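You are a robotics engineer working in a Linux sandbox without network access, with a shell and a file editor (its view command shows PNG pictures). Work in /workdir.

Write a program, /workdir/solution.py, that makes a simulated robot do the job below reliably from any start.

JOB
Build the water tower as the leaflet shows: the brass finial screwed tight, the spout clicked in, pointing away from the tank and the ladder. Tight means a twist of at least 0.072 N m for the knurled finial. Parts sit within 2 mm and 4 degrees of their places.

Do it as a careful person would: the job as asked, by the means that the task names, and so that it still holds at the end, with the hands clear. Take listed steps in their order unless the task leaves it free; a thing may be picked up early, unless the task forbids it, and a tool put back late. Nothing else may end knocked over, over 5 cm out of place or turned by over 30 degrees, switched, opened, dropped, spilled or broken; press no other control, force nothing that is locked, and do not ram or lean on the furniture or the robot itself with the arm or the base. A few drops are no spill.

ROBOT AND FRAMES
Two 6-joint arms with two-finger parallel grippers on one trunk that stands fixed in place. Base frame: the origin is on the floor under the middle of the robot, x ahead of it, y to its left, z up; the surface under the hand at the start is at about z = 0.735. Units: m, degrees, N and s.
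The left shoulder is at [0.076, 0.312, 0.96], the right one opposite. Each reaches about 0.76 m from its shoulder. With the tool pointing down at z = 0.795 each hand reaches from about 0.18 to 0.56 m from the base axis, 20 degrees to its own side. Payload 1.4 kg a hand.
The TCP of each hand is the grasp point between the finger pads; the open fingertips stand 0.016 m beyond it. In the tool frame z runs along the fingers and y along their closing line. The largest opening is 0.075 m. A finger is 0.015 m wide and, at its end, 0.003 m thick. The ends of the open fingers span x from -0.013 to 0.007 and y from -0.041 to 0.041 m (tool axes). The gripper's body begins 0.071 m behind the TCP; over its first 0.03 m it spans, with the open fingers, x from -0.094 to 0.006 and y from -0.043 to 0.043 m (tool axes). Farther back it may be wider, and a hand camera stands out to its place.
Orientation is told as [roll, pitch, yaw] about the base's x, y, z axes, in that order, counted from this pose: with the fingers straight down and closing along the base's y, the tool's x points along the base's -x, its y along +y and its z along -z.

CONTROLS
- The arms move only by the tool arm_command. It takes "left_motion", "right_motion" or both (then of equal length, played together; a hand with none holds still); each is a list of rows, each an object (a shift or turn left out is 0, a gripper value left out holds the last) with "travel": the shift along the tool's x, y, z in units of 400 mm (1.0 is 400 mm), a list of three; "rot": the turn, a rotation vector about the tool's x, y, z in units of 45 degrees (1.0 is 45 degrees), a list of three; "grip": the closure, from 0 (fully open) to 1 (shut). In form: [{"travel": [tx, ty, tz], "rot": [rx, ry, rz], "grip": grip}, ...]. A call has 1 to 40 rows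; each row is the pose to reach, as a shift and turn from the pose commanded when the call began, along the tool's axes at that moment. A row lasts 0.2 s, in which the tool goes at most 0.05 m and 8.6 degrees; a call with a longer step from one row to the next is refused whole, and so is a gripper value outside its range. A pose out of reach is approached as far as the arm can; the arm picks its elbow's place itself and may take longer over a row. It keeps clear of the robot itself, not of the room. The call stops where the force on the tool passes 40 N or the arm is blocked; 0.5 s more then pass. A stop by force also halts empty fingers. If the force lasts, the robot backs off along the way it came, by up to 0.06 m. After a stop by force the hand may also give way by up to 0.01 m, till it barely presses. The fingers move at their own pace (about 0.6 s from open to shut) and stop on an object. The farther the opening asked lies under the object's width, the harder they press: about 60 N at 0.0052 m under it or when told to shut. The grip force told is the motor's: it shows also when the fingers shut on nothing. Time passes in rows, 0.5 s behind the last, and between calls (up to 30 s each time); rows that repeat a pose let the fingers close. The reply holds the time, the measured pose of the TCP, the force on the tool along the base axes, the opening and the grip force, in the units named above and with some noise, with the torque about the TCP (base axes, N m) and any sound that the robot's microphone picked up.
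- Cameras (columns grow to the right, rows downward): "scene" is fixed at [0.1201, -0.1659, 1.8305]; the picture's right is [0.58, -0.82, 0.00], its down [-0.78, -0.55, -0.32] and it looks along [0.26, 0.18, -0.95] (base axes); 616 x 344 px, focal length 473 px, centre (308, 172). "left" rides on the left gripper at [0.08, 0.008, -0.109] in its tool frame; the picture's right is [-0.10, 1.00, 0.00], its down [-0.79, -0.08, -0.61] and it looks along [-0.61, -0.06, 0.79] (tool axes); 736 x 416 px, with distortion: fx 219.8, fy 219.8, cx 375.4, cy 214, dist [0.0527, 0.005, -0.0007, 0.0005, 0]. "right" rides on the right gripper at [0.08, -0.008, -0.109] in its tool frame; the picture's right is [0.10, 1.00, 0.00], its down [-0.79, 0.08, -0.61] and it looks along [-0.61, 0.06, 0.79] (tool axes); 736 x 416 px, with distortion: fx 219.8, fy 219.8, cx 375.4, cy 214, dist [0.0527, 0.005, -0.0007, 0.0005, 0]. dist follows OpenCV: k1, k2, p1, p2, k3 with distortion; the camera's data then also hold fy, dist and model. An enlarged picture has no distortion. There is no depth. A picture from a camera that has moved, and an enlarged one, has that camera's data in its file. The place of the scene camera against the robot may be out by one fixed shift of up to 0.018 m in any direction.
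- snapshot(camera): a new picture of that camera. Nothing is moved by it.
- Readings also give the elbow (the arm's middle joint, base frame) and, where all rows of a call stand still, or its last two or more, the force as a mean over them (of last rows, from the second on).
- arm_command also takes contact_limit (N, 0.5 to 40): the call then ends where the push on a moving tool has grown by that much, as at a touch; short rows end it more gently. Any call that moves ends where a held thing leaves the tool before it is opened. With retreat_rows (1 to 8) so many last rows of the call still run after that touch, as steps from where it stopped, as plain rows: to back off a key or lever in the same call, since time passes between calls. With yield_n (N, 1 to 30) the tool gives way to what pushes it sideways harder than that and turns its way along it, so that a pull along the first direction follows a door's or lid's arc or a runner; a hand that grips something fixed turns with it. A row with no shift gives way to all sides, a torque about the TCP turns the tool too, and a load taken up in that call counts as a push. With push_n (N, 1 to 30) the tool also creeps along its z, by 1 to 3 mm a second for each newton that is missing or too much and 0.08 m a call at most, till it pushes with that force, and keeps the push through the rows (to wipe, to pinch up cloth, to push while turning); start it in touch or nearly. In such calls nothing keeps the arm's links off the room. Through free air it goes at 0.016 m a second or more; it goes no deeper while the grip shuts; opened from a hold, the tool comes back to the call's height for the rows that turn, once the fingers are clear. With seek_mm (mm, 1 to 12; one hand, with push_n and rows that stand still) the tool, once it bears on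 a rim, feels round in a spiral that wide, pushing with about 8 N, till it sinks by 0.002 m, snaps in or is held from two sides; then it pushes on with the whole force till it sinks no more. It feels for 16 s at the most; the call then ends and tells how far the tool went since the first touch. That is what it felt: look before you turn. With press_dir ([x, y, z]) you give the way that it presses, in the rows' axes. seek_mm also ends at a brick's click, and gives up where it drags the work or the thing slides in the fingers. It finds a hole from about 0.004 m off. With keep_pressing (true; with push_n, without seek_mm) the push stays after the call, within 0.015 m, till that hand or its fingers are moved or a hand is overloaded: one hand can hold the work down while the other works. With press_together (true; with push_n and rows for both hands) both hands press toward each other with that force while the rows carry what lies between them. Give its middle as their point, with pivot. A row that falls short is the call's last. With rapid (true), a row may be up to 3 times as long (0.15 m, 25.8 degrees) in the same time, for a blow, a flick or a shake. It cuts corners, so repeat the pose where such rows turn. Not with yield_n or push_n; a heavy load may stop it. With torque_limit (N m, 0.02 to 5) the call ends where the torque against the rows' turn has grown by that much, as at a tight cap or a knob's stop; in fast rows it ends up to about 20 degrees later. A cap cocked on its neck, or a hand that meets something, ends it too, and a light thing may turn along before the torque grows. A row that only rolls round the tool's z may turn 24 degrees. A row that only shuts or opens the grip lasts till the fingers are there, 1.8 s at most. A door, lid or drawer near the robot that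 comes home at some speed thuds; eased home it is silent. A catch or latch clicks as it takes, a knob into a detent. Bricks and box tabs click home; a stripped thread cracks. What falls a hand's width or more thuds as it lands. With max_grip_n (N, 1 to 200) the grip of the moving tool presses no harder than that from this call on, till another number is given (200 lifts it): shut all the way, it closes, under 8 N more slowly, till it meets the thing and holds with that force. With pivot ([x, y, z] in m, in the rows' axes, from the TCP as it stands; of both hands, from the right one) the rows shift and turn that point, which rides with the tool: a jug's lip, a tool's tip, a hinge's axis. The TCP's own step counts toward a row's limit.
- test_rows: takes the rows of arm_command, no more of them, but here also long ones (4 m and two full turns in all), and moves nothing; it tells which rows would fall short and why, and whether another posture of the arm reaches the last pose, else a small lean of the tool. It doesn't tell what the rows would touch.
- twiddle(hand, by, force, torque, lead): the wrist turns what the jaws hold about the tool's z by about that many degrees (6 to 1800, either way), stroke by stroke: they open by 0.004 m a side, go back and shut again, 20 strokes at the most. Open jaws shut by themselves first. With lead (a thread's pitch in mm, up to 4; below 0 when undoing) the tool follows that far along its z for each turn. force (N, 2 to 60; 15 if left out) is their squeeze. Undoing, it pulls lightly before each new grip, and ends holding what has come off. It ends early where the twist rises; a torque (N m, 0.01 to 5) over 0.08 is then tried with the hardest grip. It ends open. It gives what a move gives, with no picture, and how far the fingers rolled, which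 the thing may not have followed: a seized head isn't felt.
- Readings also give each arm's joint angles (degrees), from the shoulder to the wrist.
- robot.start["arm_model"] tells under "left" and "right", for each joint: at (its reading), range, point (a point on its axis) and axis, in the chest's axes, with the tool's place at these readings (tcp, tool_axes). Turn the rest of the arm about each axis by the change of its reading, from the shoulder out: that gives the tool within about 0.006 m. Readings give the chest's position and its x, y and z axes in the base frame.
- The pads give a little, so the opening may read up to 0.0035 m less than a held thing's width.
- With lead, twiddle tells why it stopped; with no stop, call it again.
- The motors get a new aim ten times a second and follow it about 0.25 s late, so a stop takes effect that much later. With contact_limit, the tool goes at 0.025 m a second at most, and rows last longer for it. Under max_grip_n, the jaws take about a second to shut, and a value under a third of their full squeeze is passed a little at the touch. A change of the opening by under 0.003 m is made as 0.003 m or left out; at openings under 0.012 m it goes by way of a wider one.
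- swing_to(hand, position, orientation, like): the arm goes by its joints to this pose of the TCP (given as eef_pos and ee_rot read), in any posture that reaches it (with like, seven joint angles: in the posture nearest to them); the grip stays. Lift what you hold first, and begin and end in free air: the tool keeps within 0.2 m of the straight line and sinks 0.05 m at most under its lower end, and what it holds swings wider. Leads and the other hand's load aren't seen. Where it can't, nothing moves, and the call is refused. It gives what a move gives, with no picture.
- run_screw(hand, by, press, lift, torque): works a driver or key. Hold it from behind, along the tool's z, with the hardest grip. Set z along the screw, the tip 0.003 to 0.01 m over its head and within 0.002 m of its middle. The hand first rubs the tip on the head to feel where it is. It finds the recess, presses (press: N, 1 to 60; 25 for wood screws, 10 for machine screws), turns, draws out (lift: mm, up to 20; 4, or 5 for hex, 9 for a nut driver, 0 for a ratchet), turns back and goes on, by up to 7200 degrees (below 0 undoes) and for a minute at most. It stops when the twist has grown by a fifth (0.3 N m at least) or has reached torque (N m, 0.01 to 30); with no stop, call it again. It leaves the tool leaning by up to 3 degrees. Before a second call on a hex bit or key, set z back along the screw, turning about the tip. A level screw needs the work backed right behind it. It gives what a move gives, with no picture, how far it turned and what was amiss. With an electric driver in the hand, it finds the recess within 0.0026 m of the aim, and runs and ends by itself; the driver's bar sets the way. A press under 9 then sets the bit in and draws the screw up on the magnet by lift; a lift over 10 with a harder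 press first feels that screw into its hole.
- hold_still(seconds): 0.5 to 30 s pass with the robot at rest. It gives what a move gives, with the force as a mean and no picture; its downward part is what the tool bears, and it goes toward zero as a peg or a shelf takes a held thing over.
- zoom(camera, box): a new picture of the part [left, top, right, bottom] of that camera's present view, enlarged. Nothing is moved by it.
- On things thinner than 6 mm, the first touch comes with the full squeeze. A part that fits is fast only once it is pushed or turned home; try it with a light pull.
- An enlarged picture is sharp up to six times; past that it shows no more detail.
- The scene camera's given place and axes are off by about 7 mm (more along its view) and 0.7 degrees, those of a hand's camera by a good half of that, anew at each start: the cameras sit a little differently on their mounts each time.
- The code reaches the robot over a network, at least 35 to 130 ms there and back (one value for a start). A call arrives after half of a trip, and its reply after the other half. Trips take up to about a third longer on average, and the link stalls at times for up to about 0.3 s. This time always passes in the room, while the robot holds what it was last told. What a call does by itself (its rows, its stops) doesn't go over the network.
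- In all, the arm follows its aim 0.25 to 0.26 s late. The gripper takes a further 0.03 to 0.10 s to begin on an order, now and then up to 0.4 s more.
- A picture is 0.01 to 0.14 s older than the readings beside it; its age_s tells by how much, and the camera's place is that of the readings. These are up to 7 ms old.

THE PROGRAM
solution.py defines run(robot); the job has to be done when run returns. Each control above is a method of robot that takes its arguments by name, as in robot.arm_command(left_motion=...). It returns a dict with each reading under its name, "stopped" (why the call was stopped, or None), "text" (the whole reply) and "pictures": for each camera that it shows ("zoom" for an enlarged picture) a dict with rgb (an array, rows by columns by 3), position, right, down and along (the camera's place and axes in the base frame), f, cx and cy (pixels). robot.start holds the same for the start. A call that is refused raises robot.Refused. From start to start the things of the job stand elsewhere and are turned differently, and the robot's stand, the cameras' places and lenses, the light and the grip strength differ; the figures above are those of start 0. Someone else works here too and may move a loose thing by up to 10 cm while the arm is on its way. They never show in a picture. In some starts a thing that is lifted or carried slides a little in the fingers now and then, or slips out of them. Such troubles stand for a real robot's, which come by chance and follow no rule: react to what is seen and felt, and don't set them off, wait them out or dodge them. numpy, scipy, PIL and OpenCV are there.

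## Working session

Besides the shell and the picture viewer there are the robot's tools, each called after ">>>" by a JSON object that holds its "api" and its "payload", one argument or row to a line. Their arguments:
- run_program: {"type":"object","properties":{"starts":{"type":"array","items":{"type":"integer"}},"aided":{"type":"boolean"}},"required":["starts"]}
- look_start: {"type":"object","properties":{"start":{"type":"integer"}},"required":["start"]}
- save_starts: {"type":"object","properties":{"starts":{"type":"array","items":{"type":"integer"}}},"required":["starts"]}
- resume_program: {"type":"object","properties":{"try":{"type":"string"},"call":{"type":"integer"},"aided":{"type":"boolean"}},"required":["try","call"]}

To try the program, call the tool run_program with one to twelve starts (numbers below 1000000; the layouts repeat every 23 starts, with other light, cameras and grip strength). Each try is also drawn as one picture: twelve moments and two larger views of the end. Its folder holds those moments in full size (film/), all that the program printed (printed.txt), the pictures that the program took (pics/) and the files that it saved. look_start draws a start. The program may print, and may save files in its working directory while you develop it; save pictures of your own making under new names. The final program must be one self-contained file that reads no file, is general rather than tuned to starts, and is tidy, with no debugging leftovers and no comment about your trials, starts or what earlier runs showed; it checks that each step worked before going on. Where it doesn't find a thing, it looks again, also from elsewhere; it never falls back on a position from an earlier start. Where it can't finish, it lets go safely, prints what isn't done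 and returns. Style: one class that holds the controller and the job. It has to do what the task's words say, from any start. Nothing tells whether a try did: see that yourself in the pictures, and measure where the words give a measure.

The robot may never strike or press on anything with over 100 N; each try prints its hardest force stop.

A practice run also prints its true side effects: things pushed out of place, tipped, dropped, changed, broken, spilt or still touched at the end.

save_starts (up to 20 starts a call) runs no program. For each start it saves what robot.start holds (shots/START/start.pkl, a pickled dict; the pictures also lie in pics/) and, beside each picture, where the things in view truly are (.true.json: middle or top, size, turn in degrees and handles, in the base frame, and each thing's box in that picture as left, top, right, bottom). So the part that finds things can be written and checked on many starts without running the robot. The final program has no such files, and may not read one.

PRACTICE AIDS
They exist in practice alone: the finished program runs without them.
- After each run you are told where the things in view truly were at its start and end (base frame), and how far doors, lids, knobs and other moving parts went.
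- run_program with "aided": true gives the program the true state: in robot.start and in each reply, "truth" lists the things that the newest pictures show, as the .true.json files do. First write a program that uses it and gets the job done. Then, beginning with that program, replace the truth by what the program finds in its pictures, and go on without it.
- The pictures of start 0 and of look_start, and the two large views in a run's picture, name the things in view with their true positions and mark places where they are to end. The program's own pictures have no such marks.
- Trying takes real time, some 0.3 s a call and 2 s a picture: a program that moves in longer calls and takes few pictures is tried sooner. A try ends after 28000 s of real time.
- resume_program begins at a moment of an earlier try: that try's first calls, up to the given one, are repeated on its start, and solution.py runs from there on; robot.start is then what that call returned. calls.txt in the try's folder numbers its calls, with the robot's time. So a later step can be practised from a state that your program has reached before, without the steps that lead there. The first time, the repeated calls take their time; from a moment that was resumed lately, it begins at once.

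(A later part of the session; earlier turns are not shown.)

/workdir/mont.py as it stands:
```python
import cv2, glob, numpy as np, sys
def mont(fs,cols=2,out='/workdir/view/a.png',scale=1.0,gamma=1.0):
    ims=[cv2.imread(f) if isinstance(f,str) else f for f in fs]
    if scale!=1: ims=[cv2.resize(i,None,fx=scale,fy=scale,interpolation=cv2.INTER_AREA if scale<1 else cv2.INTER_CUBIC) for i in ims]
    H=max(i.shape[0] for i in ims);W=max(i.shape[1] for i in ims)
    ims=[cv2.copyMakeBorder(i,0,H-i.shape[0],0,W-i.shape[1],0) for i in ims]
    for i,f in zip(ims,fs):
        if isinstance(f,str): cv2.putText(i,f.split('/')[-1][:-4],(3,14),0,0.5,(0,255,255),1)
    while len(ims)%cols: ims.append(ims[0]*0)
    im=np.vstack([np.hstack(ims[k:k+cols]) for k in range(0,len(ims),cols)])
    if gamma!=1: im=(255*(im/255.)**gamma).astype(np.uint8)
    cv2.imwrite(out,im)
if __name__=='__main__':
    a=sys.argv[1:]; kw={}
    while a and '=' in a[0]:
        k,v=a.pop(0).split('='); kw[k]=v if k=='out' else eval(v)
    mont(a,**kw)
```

```bash
cd /workdir && cat t30.py t20.py t32.py; sed -n 1,80p dev.py; ls runs/024_start3/pics | head -80 | tr '\n' ' '
```

```text
from offline import *
from PIL import Image
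def pic(f):
    d=json.load(open(f[:-4]+'.json')); d['rgb']=np.array(Image.open(f).convert('RGB')); return lens(d)
def fresh(i):
    s=pickle.load(open(f'shots/{i}/start.pkl','rb')); return TowerBuilder(SimpleNamespace(start=s,Refused=KeyError))
def wides(run,name):
    return [f for f in sorted(glob.glob(f'runs/{run}/pics/*_{name}.png'),key=lambda f:int(os.path.basename(f).split('_')[0]))][1:]
if __name__=='__main__':
  marks=[(BASE, BOARD_FRAME), (FITTINGS, BOARD_FRAME), (BOARD, BOARD_FRAME)]
  for run in ['020_start2','020_start3','020_start5','020_start12','014_start0','014_start8']:
    b=fresh(int(run.split('start')[1]))
    for h in b.hands.values():
        out=''
        for f in wides(run,h.name)[1:5]:
            v=pic(f); h.read=v.eye@inv(h.mount); h.q=backward(h.links,h.read[None])[0]
            eye=b.tool(h)@h.mount
            rates = flaw_rates(h.links, h.flaws, b.stand, h.q, h.mount)[1][0]
            cov = rates @ h.doubt @ rates.T + spread(0.6, 0.12)
            t=time.time(); r=[fit([(v,eye)],marks,eye[:3,3],cov*w,b.hand_things(b.tool(h),0.075,0.002)) for w in (1,3)]
            best=max(r,key=lambda f:f.share)
            out+=f" | {r[0].share:.2f},{r[1].share:.2f} {(best.step/U6).round().astype(int)}"
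        print(run,h.name[0],out,f'{time.time()-t:.1f}s',flush=True)
  print(np.sqrt(np.diag(cov))/U6)
from debug import *
def load(f):
    b=TowerBuilder.__new__(TowerBuilder); b.__dict__.update(pickle.load(open(f,'rb')))
    for p in b.parts: p.kind=KINDS[p.kind]
    return b
if __name__=='__main__':
  for f,hn,foot,lag,F in [('0515_plan_roof','right',shift(0,0,.156)@spin(EZ,15),[7.9,4.8,10.2,1.5,-2.2,-.1],[1.4,-.1,8.6]),
                        ('0515_plan_roof','right',shift(0,0,.156)@spin(EZ,15),[2.9,2,6.5,.7,-1,-.3],[-.8,-.7,4.5]),
                        ('0272_plan_leg','left',shift(-.021,.023,.012),[5.7,-1.5,6.3,0,-1.5,.5],[-2.8,-1.1,6.7]),
                        ('0272_plan_leg','left',shift(-.021,.023,.012),[3,0,5.7,-.1,-1.5,.4],[-5.7,4.8,7.3]),
                        ('0097_plan_shaft','right',shift(0,0,.012)@spin(EZ,-90),[1.8,-.7,5.8,-.5,-1,-.5],[-11,-1.7,10.2]),
                        ('0375_plan_deck','right',shift(-.027,-.216,0)@spin(EZ,-165),[-.7,1,3.8,.1,.5,0],[-.9,.5,10.8])]:
    b=load(f'runs/013_start8/states/{f}.pkl'); h=b.hands[hn]
    q=b.joints(h,foot@inv(h.hold)); T,P,A=forward(h.links,q); T,P,A=T[0],P[0],A[0]
    J=np.c_[np.cross(A,T[:3,3]-P),A].T
    dq=np.linalg.solve(J,np.array(lag)*U6); ft=(T@h.hold)[:3,3]
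    Jf=np.cross(A,ft-P).T
    print(f,desc(T),'dq',(dq/DEG).round(2),'tau',(Jf.T@F).round(2))
    print('   ',*[ (lambda d:(d/d[2]).round(2))(Jf@(np.array([1,1,1,r,r,r])*(Jf.T@EZ))) for r in (1,2,4,8)])
from t30 import *
from t20 import load
R='runs/023_start12/'
def eye_of(b,name,f):
    h=b.hands[name]; v=pic(f); 
    return v
def posed(b,name,wide):
    h=b.hands[name]; v=pic(wide); h.read=v.eye@inv(M0[name]); h.q=backward(h.links,h.read[None])[0]; h.drift=np.eye(4); return b.tool(h)@h.mount
b0=fresh(12); M0={n:h.mount for n,h in b0.hands.items()}
if __name__=='__main__':
    b=load(R+'states/0685_ladder.pkl')
    eye=posed(b,'right',R+'pics/744_right.png')
    vs=[pic(R+'pics/744_right.png'),pic(R+'pics/745_zoom.png')]
    marks=[(BASE, BOARD_FRAME), (FITTINGS, BOARD_FRAME), (BOARD, BOARD_FRAME)]
    e,f=fitcam(vs,eye,marks,spread(3,0.5)); print(f.share,f.count,(f.step/U6).round(1))
    fr=shift(-0.055,0.2985,0)@pose(np.c_[EX,EZ,-EY])
    a=ortho(vs[1],e,fr,(-15,15),(-4,100),0.1,grid=5)
    z=pic(R+'pics/749_zoom.png')
    eye=posed(b,'right',R+'pics/749_zoom.png'); e2,f=fitcam([z],eye,marks,spread(3,0.5)); print(f.share,f.count,(f.step/U6).round(1))
    c=ortho(z,e2,fr,(-15,15),(-4,100),0.1,grid=5)
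    cv2.imwrite('view/a.png',np.hstack([a,c,cv2.resize(cv2.imread(R+'pics/749_zoom.png')[:,250:500],(625,1040))]))
import glob, pickle, sys, os, time, json
from build import source
import linecache
_S=source(); linecache.cache['<all>']=(len(_S),None,_S.splitlines(True),'<all>'); exec(compile(_S,'<all>','exec'),globals())
from mont import mont
np.set_printoptions(precision=3,suppress=True,linewidth=170)
def draw(view,eye,things,blockers=(),scale=1,col=(0,255,0),im=None,crop=None,gamma=0.75):
    if im is None:
        im=(255*(np.clip(view.image[...,::-1],0,255)/255)**gamma).astype(np.uint8)
        im=cv2.resize(im,None,fx=scale,fy=scale,interpolation=cv2.INTER_CUBIC)
    e=outline(view,eye,things,blockers,limit=1500,spacing=5/scale)
    for u in e.pixels:
        c=(u+0.5)*scale-0.5
        if scale>1: cv2.circle(im,(int(round(c[0]*16)),int(round(c[1]*16))),12,col,-1,cv2.LINE_AA,4)
        else: im[int(round(c[1])),int(round(c[0]))]=col
    if crop is not None and len(e.pixels):
        lo=np.maximum((e.pixels.min(0)-crop)*scale,0).astype(int); hi=((e.pixels.max(0)+crop)*scale).astype(int)
        im=im[lo[1]:hi[1],lo[0]:hi[0]]
    return im
def fitcam(views,eye,things,cov,blockers=(),**kw):
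    f=fit([(v,eye) for v in views],things,eye[:3,3],cov,blockers,**kw)
    return inv(f.motion)@eye,f
def ortho(view,eye,frame,xr,yr,res,grid=10,gamma=0.7):
    "rectified picture of plane z=0 of frame; mm"
    xs=np.arange(xr[0],xr[1],res);ys=np.arange(yr[0],yr[1],res)
    X,Y=np.meshgrid(xs,ys); P=np.stack([X,Y,0*X],-1)*MM
    im=sample(view.image,project(view,carry(inv(eye)@frame,P)))
    im=(255*(np.clip(im[...,::-1],0,255)/255)**gamma).astype(np.uint8).copy()
    o=im.copy()
    for g in range(int(np.ceil(xr[0]/grid))*grid,int(xr[1]),grid):
        c=int(round((g-xr[0])/res)); cv2.line(o,(c,0),(c,len(ys)),(255,255,255),1); cv2.putText(im,str(g),(c+1,10),0,0.33,(0,0,255),1)
    for g in range(int(np.ceil(yr[0]/grid))*grid,int(yr[1]),grid):
        c=int(round((g-yr[0])/res)); cv2.line(o,(0,c),(len(xs),c),(255,255,255),1); cv2.putText(im,str(g),(1,c-1),0,0.33,(0,0,255),1)
    return cv2.addWeighted(im,0.72,o,0.28,0)
from scipy.spatial import cKDTree
def bundle(build,par,free,views,eyes,covs=None,iters=5,blockers=None,verbose=True,share=None):
    """build(par)->things. views: list of lists of pictures sharing an eye. Fits params and the eyes."""
    par=dict(par); eyes=[e.copy() for e in eyes]; eyes0=[e.copy() for e in eyes]
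    for it in range(iters):
        TH=build(par); ALT=[build({**par,k:par[k]+0.05}) for k in free]
        n=len(free); N=n+6*len(eyes); H=np.eye(N)*1e-6; g=np.zeros(N); H[:n,:n]+=np.eye(n)*0.5; ss=[]
        for j,(vs,eye) in enumerate(zip(views,eyes)):
            bl=blockers(j,eye) if blockers else ()
            for v in vs:
                th,alt=(TH[v.key],[a[v.key] for a in ALT]) if isinstance(TH,dict) else (TH,ALT)
                e=outline(v,eye,th,bl,limit=900,spacing=2)
                if len(e.points)<5: continue
                w,s=edge_candidates(v,e,8)
                wd=max(0.8,3*0.6**it)
                lk=s*np.exp(-0.5*(w/wd)**2); k=lk.argmax(1); r=w[np.arange(len(k)),k]; wt=lk.max(1)
                Jm=np.zeros((len(r),N)); Jm[:,n+6*j:n+6*j+6]=-edge_rates(v,eye,e,eye[:3,3])[:,:6]
                P0=np.vstack([carry(f,b.points) for b,f in th]); idx=cKDTree(P0).query(e.points)[1]
                for a,t2 in enumerate(alt):
                    P1=np.vstack([carry(f,b.points) for b,f in t2])
                    if len(P1)==len(P0): Q=P1[idx]
                    else:
                        T0=np.vstack([b.tangents@f[:3,:3].T for b,f in th])[idx]; T1=np.vstack([b.tangents@f[:3,:3].T for b,f in t2])
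                        i2=cKDTree(np.c_[P1,np.abs(T1)*0.005]).query(np.c_[e.points,np.abs(T0)*0.005])[1]; Q=P1[i2]
                        d=Q-e.points; Q=Q-T0*(d*T0).sum(1)[:,None]
                    Jm[:,a]=((project(v,carry(inv(eye),Q))-e.pixels)*e.normals).sum(1)/0.05
                H+=Jm.T@(Jm*wt[:,None]); g+=Jm.T@(wt*r); ss.append((round(float((wt>0.25).mean()),2),round(float(np.sqrt((wt*r*r).sum()/wt.sum())),2)))
            c=spread(8,3) if covs is None else covs[j]
            sl=slice(n+6*j,n+6*j+6); K=np.linalg.inv(c); H[sl,sl]+=K; g[sl]+=K@gap(eye,eyes0[j])
        d=np.linalg.solve(H,g); C=np.linalg.inv(H)
        for a,k in enumerate(free): par[k]+=d[a]
        eyes=[nudge(e,d[n+6*j:n+6*j+6]) for j,e in enumerate(eyes)]
    if verbose:
        print(' '.join(f'{k}={par[k]:.2f}({np.sqrt(C[a,a]):.2f})' for a,k in enumerate(free))); print(ss)
    return par,eyes
U6=np.array([MM,MM,MM,DEG,DEG,DEG])
NAMES={'boarded pipe shaft':'shaft','timber leg':'leg','plank deck':'deck','stave tank':'tank','conical roof':'roof','ladder':'ladder','knurled finial':'finial','filler spout':'spout'}
def truth_of(i):
    t={}
    for c in ('scene','left','right'):
        for th in json.load(open(f'/workdir/shots/{i}/pics/000_{c}.true.json'))['things']:
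            if th['name'] in NAMES: t[(NAMES[th['name']],tuple(th['centre']))]=th
    lad=[c for (n,c) in t if n=='ladder'][0]
    O=np.array([lad[0]+0.055,lad[1]-0.3,0.744])
    return O,[(n,np.array(c)-O,th['yaw'],th['tilt']) for (n,c),th in t.items()]
000_left.json 000_left.png 000_right.json 000_right.png 000_scene.json 000_scene.png 006_zoom.json 006_zoom.png 007_right.json 007_right.png 008_right.json 008_right.png 009_zoom.json 009_zoom.png 012_right.json 012_right.png 013_zoom.json 013_zoom.png 016_right.json 016_right.png 017_zoom.json 017_zoom.png 019_right.json 019_right.png 020_zoom.json 020_zoom.png 024_zoom.json 024_zoom.png 025_left.json 025_left.png 026_left.json 026_left.png 028_zoom.json 028_zoom.png 030_left.json 030_left.png 031_zoom.json 031_zoom.png 034_left.json 034_left.png 035_zoom.json 035_zoom.png 037_left.json 037_left.png 038_zoom.json 038_zoom.png 042_right.json 042_right.png 043_zoom.json 043_zoom.png 044_zoom.json 044_zoom.png 046_zoom.json 046_zoom.png 047_zoom.json 047_zoom.png 051_left.json 051_left.png 056_right.json 056_right.png 057_zoom.json 057_zoom.png 058_zoom.json 058_zoom.png 059_zoom.json 059_zoom.png 060_zoom.json 060_zoom.png 065_left.json 065_left.png 066_zoom.json 066_zoom.png 070_right.json 070_right.png 071_zoom.json 071_zoom.png 076_left.json 076_left.png 080_right.json 080_right.png 
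```

```bash
cd /workdir && P=runs/024_start3/pics; ls $P | grep png | sort -n | awk '$0+0>=50 && $0+0<=125' | tr '\n' ' '; python3 mont.py cols=2 $P/051_left.png $P/065_left.png $P/076_left.png $P/026_left.png $P/030_left.png $P/034_left.png
```

```text
051_left.png 056_right.png 057_zoom.png 058_zoom.png 059_zoom.png 060_zoom.png 065_left.png 066_zoom.png 070_right.png 071_zoom.png 076_left.png 080_right.png 081_zoom.png 085_left.png 086_zoom.png 087_zoom.png 088_zoom.png 092_right.png 093_zoom.png 097_left.png 101_right.png 102_zoom.png 103_zoom.png 107_left.png 108_zoom.png 113_right.png 114_zoom.png 119_zoom.png 
```

View /workdir/view/a.png

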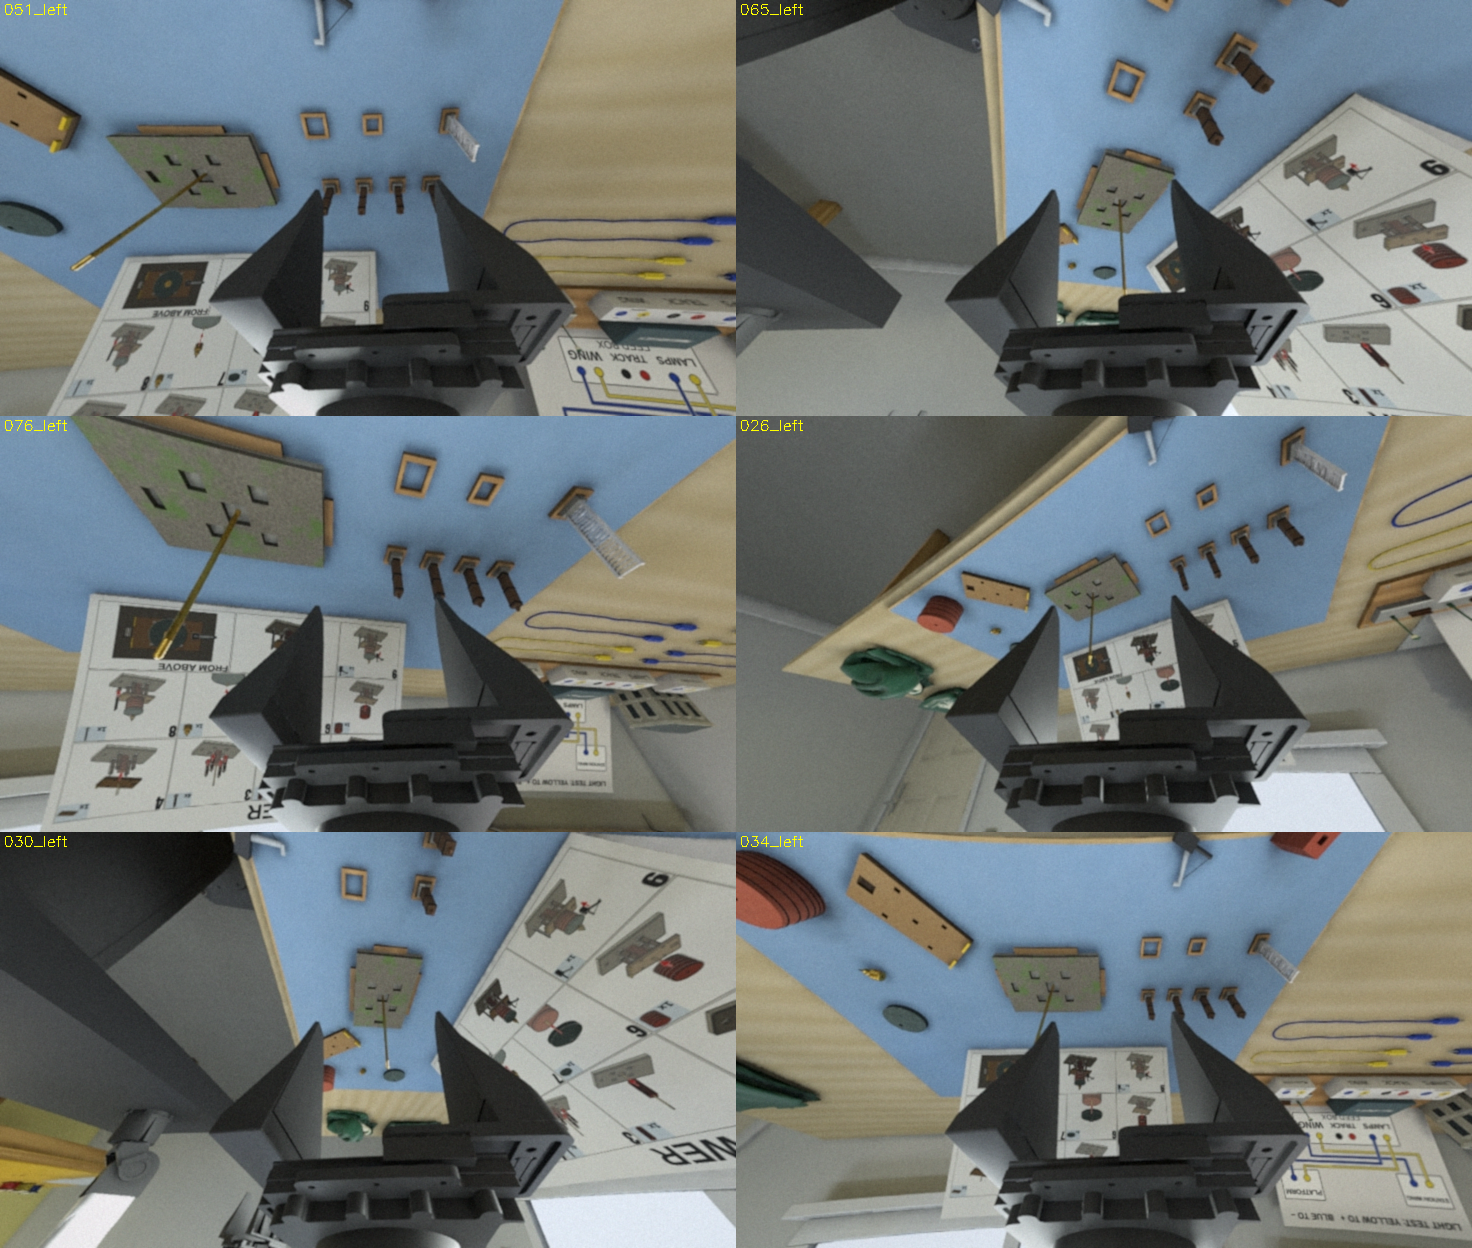

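```bash
cd /workdir && awk -F'[][]' '$2>=82 && $2<=192' runs/024_start0/log.txt | cut -c1-150 | grep -v "travel\|trim" | head -120; ls runs/024_start0/fits | awk '$0>="0090" && $0<="0192"' | tr '\n' ' '
```

```text
[82]   fit identify 0.80/152 [ 0.1  0.3 -0.6  1.3 -0.3 -4. ] sd [0.  0.4 0.8 0.6 1.4 0.2]
[82]   fit identify 0.80/152 [ 1.2  0.5 -0.6  1.2 -0.4 11. ] sd [0.  0.4 0.8 0.6 1.4 0.2]
[82]   fit identify 0.31/180 [ 0.3 -1.   0.9  1.7 -1.5  0.5] sd [0.  0.4 0.8 0.4 0.3 2.2]
[82]   fit identify 0.80/152 [ -1.2  -0.1  -0.6   1.4  -0.3 -18.9] sd [0.  0.4 0.8 0.6 1.4 0.2]
[82]   fit identify 0.50/145 [-1.2  4.3  0.6  0.8 -0.4 11.2] sd [0.  0.4 0.9 0.5 1.3 0.3]
[82] PLAN shaft left take az-25/t55 (87.8,267.7,-0.1;t0.2,y65.4) w18 1.7s
[84] set_jaws l n1 lag [ 0.5 -0.2 -0.4 -0.  -0.1 -0.3] F [ 0.1 -0.9 -0.7] w29.3 tcp [-158.4  577.   255.3]
[87]   fit look 0.75/432 [ 2.1  1.3  2.  -0.  -0.1 -0.5] sd [0.2 0.2 0.2 0.1 0.  0.1]
[87]   fit refit 0.96/139 [-1.5 -0.1  0.2 -0.1 -0.5  0.3] sd [0.4 0.2 0.1 0.2 0.3 0.7]
[89] pick l n6 lag [-2.  -0.2  0.   0.   0.3 -0. ] F [-2.9  0.6  2.5] w29.3 tcp [ 73.3 272.4  53.1]
[90] pick l n4 lag [-0.9 -0.1 -0.9  0.   0.3 -0. ] F [-1.   0.1  2.9] w29.3 tcp [ 80.8 269.7  40. ]
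[91]   fit look 0.93/74 [-0.2 -0.1 -0.3 -0.  -0.1  0. ] sd [0.3 0.5 0.2 0.1 0.  0.2]
[91]   fit refit 0.96/109 [ 0.9 -0.3 -0.3 -0.1 -0.   0.3] sd [0.3 0.3 0.  0.1 0.3 0.4]
[94] set_jaws l n4 lag [-0.1  0.5 -0.8  0.2 -0.2 -0.2] F [ 0.2 -0.3 -0.2] w17.3 tcp [ 82.7 269.6  39.6]
[95] pick l n4 lag [ 0.5  0.4 -1.1  0.2 -0.1 -0.2] F [ 0.5  1.  -2.1] w17.3 part (88.4,267.4,16.0;t0.6,y66.0)
[96]   fit look 1.00/17 [ 0.   0.   0.3  0.  -0.1 -0. ] sd [1.  0.9 0.8 0.1 0.1 0.2]
[96]   fit check_hold 0.72/108 [ -6.9   3.   -3.6  -8.6 -19.    0. ] sd [0.4 0.3 0.1 0.2 0.3 0.2]
[97] pick l n5 lag [ 1.1 -0.6 -0.9  0.2 -0.2 -0.1] F [ 3.3 -1.7 -2.5] w17.3 part (79.7,270.5,48.1;t21.5,y66.1)
[97] PLAN shaft left put az-75/t34 (-105.0,87.0,0.0;t0.0,y15.0) w18 9.4s
[100]   fit look 0.90/866 [-0.5 -0.5  0.3  0.1 -0.   0.1] sd [0.3 0.2 0.3 0.1 0.1 0.1]
[100]   fit check_hold 0.79/130 [ 1.8 -5.4 -1.2 14.3  4.4  0.2] sd [0.1 0.6 0.3 1.1 0.2 0.3]
[100] PLAN shaft left put az-0/t49 (93.0,126.0,0.0;t0.0,y0.0) w18 8.7s
[103]   fit look 0.94/250 [ 1.4  1.8  0.3 -0.  -0.   0.2] sd [0.3 0.3 0.3 0.1 0.1 0.1]
[103]   fit check_hold 0.88/120 [ 2.1 -0.3 -0.1 -0.1  3.  -0. ] sd [0.7 0.1 0.1 0.2 1.7 0.3]
[104] set_down l n5 lag [-0.8  0.2 -0.1 -0.2 -0.2  0.1] F [-4.1  1.7  1.2] w17.3 part (92.4,126.2,15.9;t0.3,y90.1)
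[105] lower l n4 lag [-0.5  0.2  0.9  0.1  0.1  0.1] F [-1.9  0.6  2.5] w17.3 part (92.5,126.4,5.0;t0.1,y90.1)
[106]   fit register 0.00/0 [0. 0. 0. 0. 0. 0.] sd [0.9 0.9 0.9 0.2 0.2 0.4]
[106]   fit check_hold 0.94/120 [ 2.  -0.2 -0.1 -0.2  2.7 -0. ] sd [0.8 0.1 0.1 0.2 1.9 0.3]
[111] lower l n3 lag [-1.1 -1.1  2.  -0.2 -0.2  0.1] F [-3.8  2.8  3.8] w17.3 part (92.9,125.5,0.4;t0.3,y89.9)
[112] set_jaws l n1 lag [-0.6 -0.3  1.9 -0.3 -0.2  0.1] F [-1.7  1.   1.1] w25.3 tcp [ 90.5 126.1  40. ]
[113] release l n4 lag [ 0.9 -1.2 -1.3  0.   0.1 -0.3] F [ 2.6 -3.5 -1.8] w25.3 tcp [ 84.7 124.3  52.4]
[114] release l n4 lag [ 1.  -0.3 -1.4  0.1  0.  -0.3] F [ 3.  -2.5 -1.2] w25.3 tcp [ 72.3 125.2  79.6]
[115]   fit register 0.00/0 [0. 0. 0. 0. 0. 0.] sd [0.9 0.9 0.9 0.2 0.2 0.4]
[115]   fit refit 0.97/224 [-3.5 -2.   0.7  0.  -0.3  0.2] sd [0.5 0.1 0.2 0.1 0.4 0.4]
[115] PLAN shaft right take az0/t50 (89.6,124.0,0.7;t0.3,y90.2) w18 1.5s
[117] set_jaws r n1 lag [ 0.7 -0.1 -0.1  0.1 -0.2 -0. ] F [ 0.1  0.2 -1.5] w37.7 tcp [-165.5 -349.8  260.2]
[120]   fit look 0.95/318 [-0.3 -0.5 -0.7 -0.3  0.2  0.1] sd [0.2 0.3 0.2 0.1 0.1 0.1]
[120]   fit refit 0.96/217 [ 2.5  2.4 -0.3  0.1 -0.1  0.1] sd [0.4 0.1 0.2 0.1 0.3 0.6]
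[122] pick r n4 lag [-0.4 -0.3  0.9  0.1 -0.2 -0.4] F [-3.7 -2.8  2.8] w37.7 tcp [ 76.3 126.   60.3]
[123] pick r n4 lag [ 0.7 -0.2  0.2  0.1 -0.2 -0.4] F [-3.7 -1.8  1.1] w37.7 tcp [ 83.7 126.1  47. ]
[124]   fit look 1.00/19 [-0.1 -1.2  0.4 -0.1 -0.  -0.1] sd [0.7 0.5 0.4 0.1 0.1 0.1]
[124]   fit refit 0.98/176 [ 2.2 -2.4 -0.1 -0.  -0.1  0.3] sd [0.3 0.2 0.1 0.1 0.3 1. ]
[127] set_jaws r n4 lag [ 0.2  1.5  0.9  0.2 -0.1 -0.2] F [-1.3 -0.6  0.6] w17.3 tcp [ 85.3 125.6  46.7]
[128] pick r n4 lag [ 0.7  0.8 -2.6  0.1  0.  -0.3] F [ 1.  -0.4 -3.4] w17.3 part (94.9,125.0,12.7;t0.0,y90.9)
[129]   fit look 0.00/0 [0. 0. 0. 0. 0. 0.] sd [0.9 0.9 0.9 0.2 0.2 0.2]
[129]   fit check_hold 0.86/132 [-4.6 -0.2 -0.5  0.2 -6.7  0. ] sd [0.4 0.1 0.5 0.1 1.4 0.3]
[130] pick r n5 lag [ 1.3  0.7 -1.9  0.2  0.1  0.3] F [ 3.3  2.6 -1.7] w17.3 part (81.3,124.7,46.1;t6.7,y91.4)
[130] PLAN shaft right put az-45/t43 (84.0,-210.0,0.0;t0.0,y45.0) w18 10.1s
[133]   fit look 0.98/81 [-0.5 -0.9  0.6 -0.2 -0.2 -0.2] sd [0.9 0.8 0.7 0.1 0.1 0.1]
[133]   fit check_hold 0.95/130 [-0.   0.  -0.  -0.  -0.3  0. ] sd [0.2 0.2 0.4 0.9 1.  0.3]
[134] set_down r n5 lag [-0.4  1.3  0.4  0.2 -0.  -0.2] F [-1.   0.4  1. ] w17.3 part (83.6,-208.5,16.4;t0.2,y44.8)
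[135] lower r n3 lag [-0.   0.6  1.5  0.2 -0.1 -0.2] F [0.  1.4 2.1] w17.3 part (83.9,-209.1,5.4;t0.2,y44.8)
[136]   fit register 0.00/0 [0. 0. 0. 0. 0. 0.] sd [0.9 0.9 0.9 0.2 0.2 0.4]
[136]   fit check_hold 0.94/52 [ 0.8 -0.7  0.5  1.4  1.4  0. ] sd [1.2 1.1 0.8 2.3 2.4 0.3]
[138]   fit register 0.00/0 [0. 0. 0. 0. 0. 0.] sd [0.9 0.9 0.9 0.2 0.2 0.4]
[138]   fit check_hold 0.84/43 [ 0.6 -0.5  0.2  0.4  0.4 -0. ] sd [1.2 1.1 0.9 2.9 2.9 0.3]
[139] lower r n3 lag [-0.1 -0.   2.   0.2 -0.  -0.2] F [-1.8  2.2  7.6] w17.3 part (83.8,-210.4,0.5;t0.0,y45.0)
[140] set_jaws r n1 lag [-0.4  0.4  0.6  0.1  0.2 -0.2] F [-3.  -0.2  1.7] w25.3 tcp [  80.5 -206.8   45.5]
[141] release r n4 lag [ 1.1  0.  -1.8  0.   0.1  0.2] F [ 2.7  0.2 -3. ] w25.3 tcp [  77.9 -203.1   59.1]
[142] release r n4 lag [-0.1  0.2 -3.7  0.2 -0.1  0.1] F [ 4.   0.8 -1.3] w25.3 tcp [  69.  -195.1   85.1]
[143]   fit register 0.00/0 [0. 0. 0. 0. 0. 0.] sd [0.9 0.9 0.9 0.2 0.2 0.4]
[143]   fit refit 1.00/170 [-0.5  3.2  0.6  0.1  0.1  0.5] sd [0.8 0.7 0.4 0.3 0.3 0.6]
[143] PLAN shaft right take az-45/t55 (83.4,-206.7,0.6;t0.2,y45.5) w18 1.8s
[144] set_jaws r n1 lag [-0.6  0.3 -3.   0.2  0.1  0. ] F [-0.1  0.6 -2.1] w38.2 tcp [  68.5 -195.    85.8]
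[147]   fit look 0.93/84 [-0.4 -0.6  0.5 -0.1 -0.1 -0.1] sd [1.  0.9 0.7 0.1 0.  0.1]
[147]   fit refit 0.97/124 [-0.6 -1.   0.2 -0.2 -0.1 -0.6] sd [0.9 0.8 0.2 0.2 0.3 0.7]
[149] pick r n6 lag [-0.5 -1.1 -0.1 -0.2 -0.2 -0.4] F [-2.5 -0.6  1.5] w38.2 tcp [  74.1 -200.4   53. ]
[150] pick r n4 lag [-0.6 -0.8 -0.2 -0.2 -0.3 -0.3] F [-2.9 -0.3  2.7] w38.2 tcp [  78.9 -205.    40.5]
[151]   fit look 0.00/0 [0. 0. 0. 0. 0. 0.] sd [1.1 1.  1.  0.2 0.2 0.2]
[151]   fit refit 0.00/0 [0. 0. 0. 0. 0. 0.] sd [0.8 0.8 0.4 0.3 0.3 1.5]
[152] pick r n7 lag [ 1.1  0.4 -3.2  0.1  0.1  0.3] F [ 1.6 -0.9 -2.8] w38.2 tcp [  62.6 -185.8   85.3]
[153]   fit look 0.82/55 [ 0.3  0.3 -0.   0.1 -0.1  0.1] sd [1.  0.9 0.7 0.1 0.1 0.1]
[154]   fit identify 0.65/150 [ 1.3 -0.4 -3.2  2.7  3.6 -7.3] sd [1.2 1.1 0.3 0.5 0.5 0.4]
[154]   fit identify 0.68/145 [-2.   1.2 -2.9  3.2  3.5  4.5] sd [1.2 1.1 0.3 0.5 0.5 0.4]
[154]   fit identify 0.68/145 [-1.2  1.1 -3.   3.   3.4  2. ] sd [1.2 1.1 0.3 0.5 0.5 0.4]
[154]   fit identify 0.69/144 [ -2.5   0.6  -3.    2.6   3.6 -10. ] sd [1.2 1.1 0.3 0.5 0.6 0.4]
[154]   fit identify 0.57/169 [-5.   6.  -2.5  1.5  2.1 -8.3] sd [1.  0.9 0.2 0.3 0.3 0.4]
[156]   fit look 0.80/410 [ 0.4 -0.2  0.1 -0.1  0.  -0.2] sd [0.4 0.5 0.5 0.1 0.1 0.1]
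[157]   fit identify 0.93/306 [ 0.5  0.2  1.1 -0.1 -0.  14.5] sd [0.9 0.2 0.6 0.1 0.3 0.3]
[157]   fit identify 0.35/303 [ -2.8  -0.4   0.8   0.2  -0.8 -10.3] sd [0.9 0.2 0.6 0.1 0.3 0.3]
[157]   fit identify 0.34/180 [ 3.9 -3.6 -0.2 -0.  -1.  -3. ] sd [1.2 0.3 0.8 0.3 0.2 0.1]
[157]   fit identify 0.35/239 [ 3.7 -3.3  0.5 -0.4  0.4 -3. ] sd [1.1 0.3 0.7 0.3 0.2 0.1]
[157]   fit identify 0.37/307 [-2.5 -0.4 -0.6 -0.3  0.8 -1.4] sd [1.  0.3 0.6 0.1 0.3 0.3]
[157] PLAN shaft right take az-46/t55 (82.8,-208.9,1.1;t0.1,y44.5) w18 1.1s
[158] set_jaws r n1 lag [ 0.2 -0.5 -1.1 -0.3 -0.3 -0.4] F [ 2.6  0.3 -0.8] w38.2 tcp [ -74.  -198.6  132.5]
[161]   fit look 0.98/83 [-0.3 -0.4  0.2 -0.1 -0.  -0.1] sd [1.  0.9 0.7 0.1 0.  0.1]
[161]   fit refit 0.97/126 [ 0.3  1.1  0.1 -0.2  0.   0.4] sd [0.9 0.8 0.2 0.2 0.3 0.7]
[163] pick r n6 lag [-1.  -0.1  0.4 -0.  -0.2 -0.3] F [-2.7  0.3  3. ] w38.2 tcp [  73.8 -199.4   53.3]
[164] pick r n4 lag [-1.1  0.5  0.3 -0.1 -0.3 -0.3] F [-1.   0.9  1.9] w38.2 tcp [  78.6 -203.8   41. ]
[165]   fit look 0.00/0 [0. 0. 0. 0. 0. 0.] sd [1.1 0.9 0.9 0.2 0.2 0.2]
[165]   fit refit 0.00/0 [0. 0. 0. 0. 0. 0.] sd [0.8 0.8 0.4 0.3 0.3 1.5]
[166] pick r n7 lag [ 0.8  1.3 -1.4  0.2 -0.1  0.4] F [ 2.6  0.8 -1.6] w38.2 tcp [  62.6 -184.8   87. ]
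[167]   fit look 0.80/55 [ 0.2  0.3 -0.   0.  -0.1  0.1] sd [1.  0.9 0.7 0.1 0.1 0.1]
[168]   fit identify 0.69/154 [ 2.1 -1.2 -3.3  2.7  3.8 -8.8] sd [1.2 1.1 0.3 0.5 0.5 0.4]
[168]   fit identify 0.68/148 [ 0.1  0.2 -2.9  3.   3.1  6.8] sd [1.2 1.1 0.3 0.6 0.6 0.4]
[168]   fit identify 0.68/148 [-2.   1.7 -2.9  3.   3.7 -2.1] sd [1.2 1.1 0.3 0.5 0.5 0.4]
[168]   fit identify 0.75/188 [-3.1  2.  -2.6  3.7  4.7 -7.1] sd [0.9 0.9 0.2 0.3 0.3 0.4]
[168]   fit identify 0.54/190 [-4.1  2.7 -1.2 -0.1  0.1  7.2] sd [1.  0.9 0.2 0.3 0.3 0.4]
[168] PLAN shaft right take az-67/t50 (107.9,-228.4,-2.4;t6.0,y23.1) w18 1.6s
[169] set_jaws r n1 lag [ 0.7  1.4 -1.4  0.2 -0.   0.3] F [ 2.3  0.7 -1.2] w38.2 tcp [  62.1 -185.1   86.9]
[172]   fit look 0.85/95 [ 0.1  0.2 -0.1  0.  -0.   0. ] sd [0.9 0.9 0.7 0.1 0.  0.1]
[172]   fit refit 0.30/220 [  3.7   2.9 -10.5   8.3   0.8  -0. ] sd [0.2 0.3 0.2 0.4 0.2 0.4]
[173]   fit look 0.89/63 [-0. -0.  0. -0. -0. -0.] sd [1.  0.9 0.8 0.1 0.1 0.1]
[174]   fit identify 0.41/299 [-0.9  3.6 -1.4  0.2  0.1 -3.6] sd [0.2 0.5 0.3 0.4 0.1 0.4]
[174]   fit identify 0.98/303 [-0.1  1.   0.6 -0.2  0.  14.7] sd [0.2 0.5 0.2 0.4 0.2 0.3]
[174]   fit identify 0.98/303 [-0.1  1.   0.6 -0.2 -0.  -0.3] sd [0.2 0.5 0.2 0.4 0.2 0.3]
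[174]   fit identify 0.46/305 [ 2.1 -4.8 -0.8  0.4  0.2 -4.3] sd [0.2 0.5 0.2 0.4 0.1 0.4]
[174]   fit identify 0.46/140 [0.1 2.9 0.2 0.3 0.8 4.9] sd [0.3 1.1 0.6 0.3 0.4 0.2]
[174] PLAN shaft right take az-45/t55 (82.6,-206.9,0.6;t0.2,y44.7) w18 1.2s
[175] set_jaws r n1 lag [-0.9  0.1 -0.1  0.3  0.1  0.1] F [-1.5 -0.7  0.5] w38.2 tcp [ 100.8 -204.5   87.4]
[178]   fit look 0.96/81 [-0.2 -0.2 -0.1 -0.   0.1 -0.1] sd [1.  0.9 0.7 0.1 0.  0.1]
[178]   fit refit 0.96/124 [ 0.2 -0.8  0.2 -0.3 -0.1  0.2] sd [0.9 0.8 0.2 0.2 0.3 0.7]
[180] pick r n6 lag [-0.4 -0.4 -0.4 -0.2  0.  -0.2] F [-2.1 -0.1  1.9] w38.2 tcp [  74.1 -199.5   52.7]
[181] pick r n4 lag [-0.9 -0.1 -0.7 -0.2  0.  -0.1] F [-1.9  0.8  0.9] w38.2 tcp [  78.4 -204.1   40.1]
[182]   fit look 0.00/0 [0. 0. 0. 0. 0. 0.] sd [1.  0.9 0.9 0.2 0.2 0.2]
[182]   fit refit 0.00/0 [0. 0. 0. 0. 0. 0.] sd [0.8 0.8 0.4 0.3 0.3 1.5]
[183] pick r n7 lag [ 1.3  0.9 -2.   0.1  0.2  0.4] F [ 4.5  0.1 -1.9] w38.2 tcp [  62.7 -185.1   86.6]
[184]   fit look 0.80/55 [ 0.3  0.2  0.2  0.  -0.2  0.1] sd [1.  0.9 0.7 0.1 0.1 0.1]
[185]   fit identify 0.70/155 [ 3.7 -3.2 -3.1  2.9  3.6 -2.5] sd [1.3 1.1 0.3 0.5 0.5 0.5]
[185]   fit identify 0.74/187 [-3.6  3.9 -2.4  4.2  4.1  7.5] sd [1.  0.9 0.2 0.3 0.3 0.5]
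0091_017_refit.jpg 0096_018_check_hold.jpg 0100_019_check_hold.jpg 0103_020_check_hold.jpg 0106_021_register.jpg 0106_022_check_hold.jpg 0115_023_register.jpg 0115_024_refit.jpg 0120_025_refit.jpg 0124_026_refit.jpg 0129_027_look.jpg 0129_028_check_hold.jpg 0133_029_check_hold.jpg 0136_030_register.jpg 0136_031_check_hold.jpg 0138_032_register.jpg 0138_033_check_hold.jpg 0143_034_register.jpg 0143_035_refit.jpg 0147_036_refit.jpg 0151_037_look.jpg 0151_038_refit.jpg 0154_039_identify.jpg 0154_040_identify.jpg 0154_041_identify.jpg 0157_042_identify.jpg 0161_043_refit.jpg 0165_044_look.jpg 0165_045_refit.jpg 0168_046_identify.jpg 0168_047_identify.jpg 0168_048_identify.jpg 0168_049_identify.jpg 0172_050_refit.jpg 0174_051_identify.jpg 0174_052_identify.jpg 0178_053_refit.jpg 0182_054_look.jpg 0182_055_refit.jpg 0185_056_identify.jpg 0185_057_identify.jpg 0185_058_identify.jpg 0185_059_identify.jpg 0189_060_refit.jpg 0191_061_identify.jpg 0191_062_identify.jpg 
```

```bash
cd /workdir && F=runs/024_start0/fits; python3 mont.py cols=2 $F/0147_036_refit.jpg $F/0151_038_refit.jpg $F/0154_039_identify.jpg $F/0091_017_refit.jpg $F/0096_018_check_hold.jpg $F/0100_019_check_hold.jpg
```

```text
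(no output)
```

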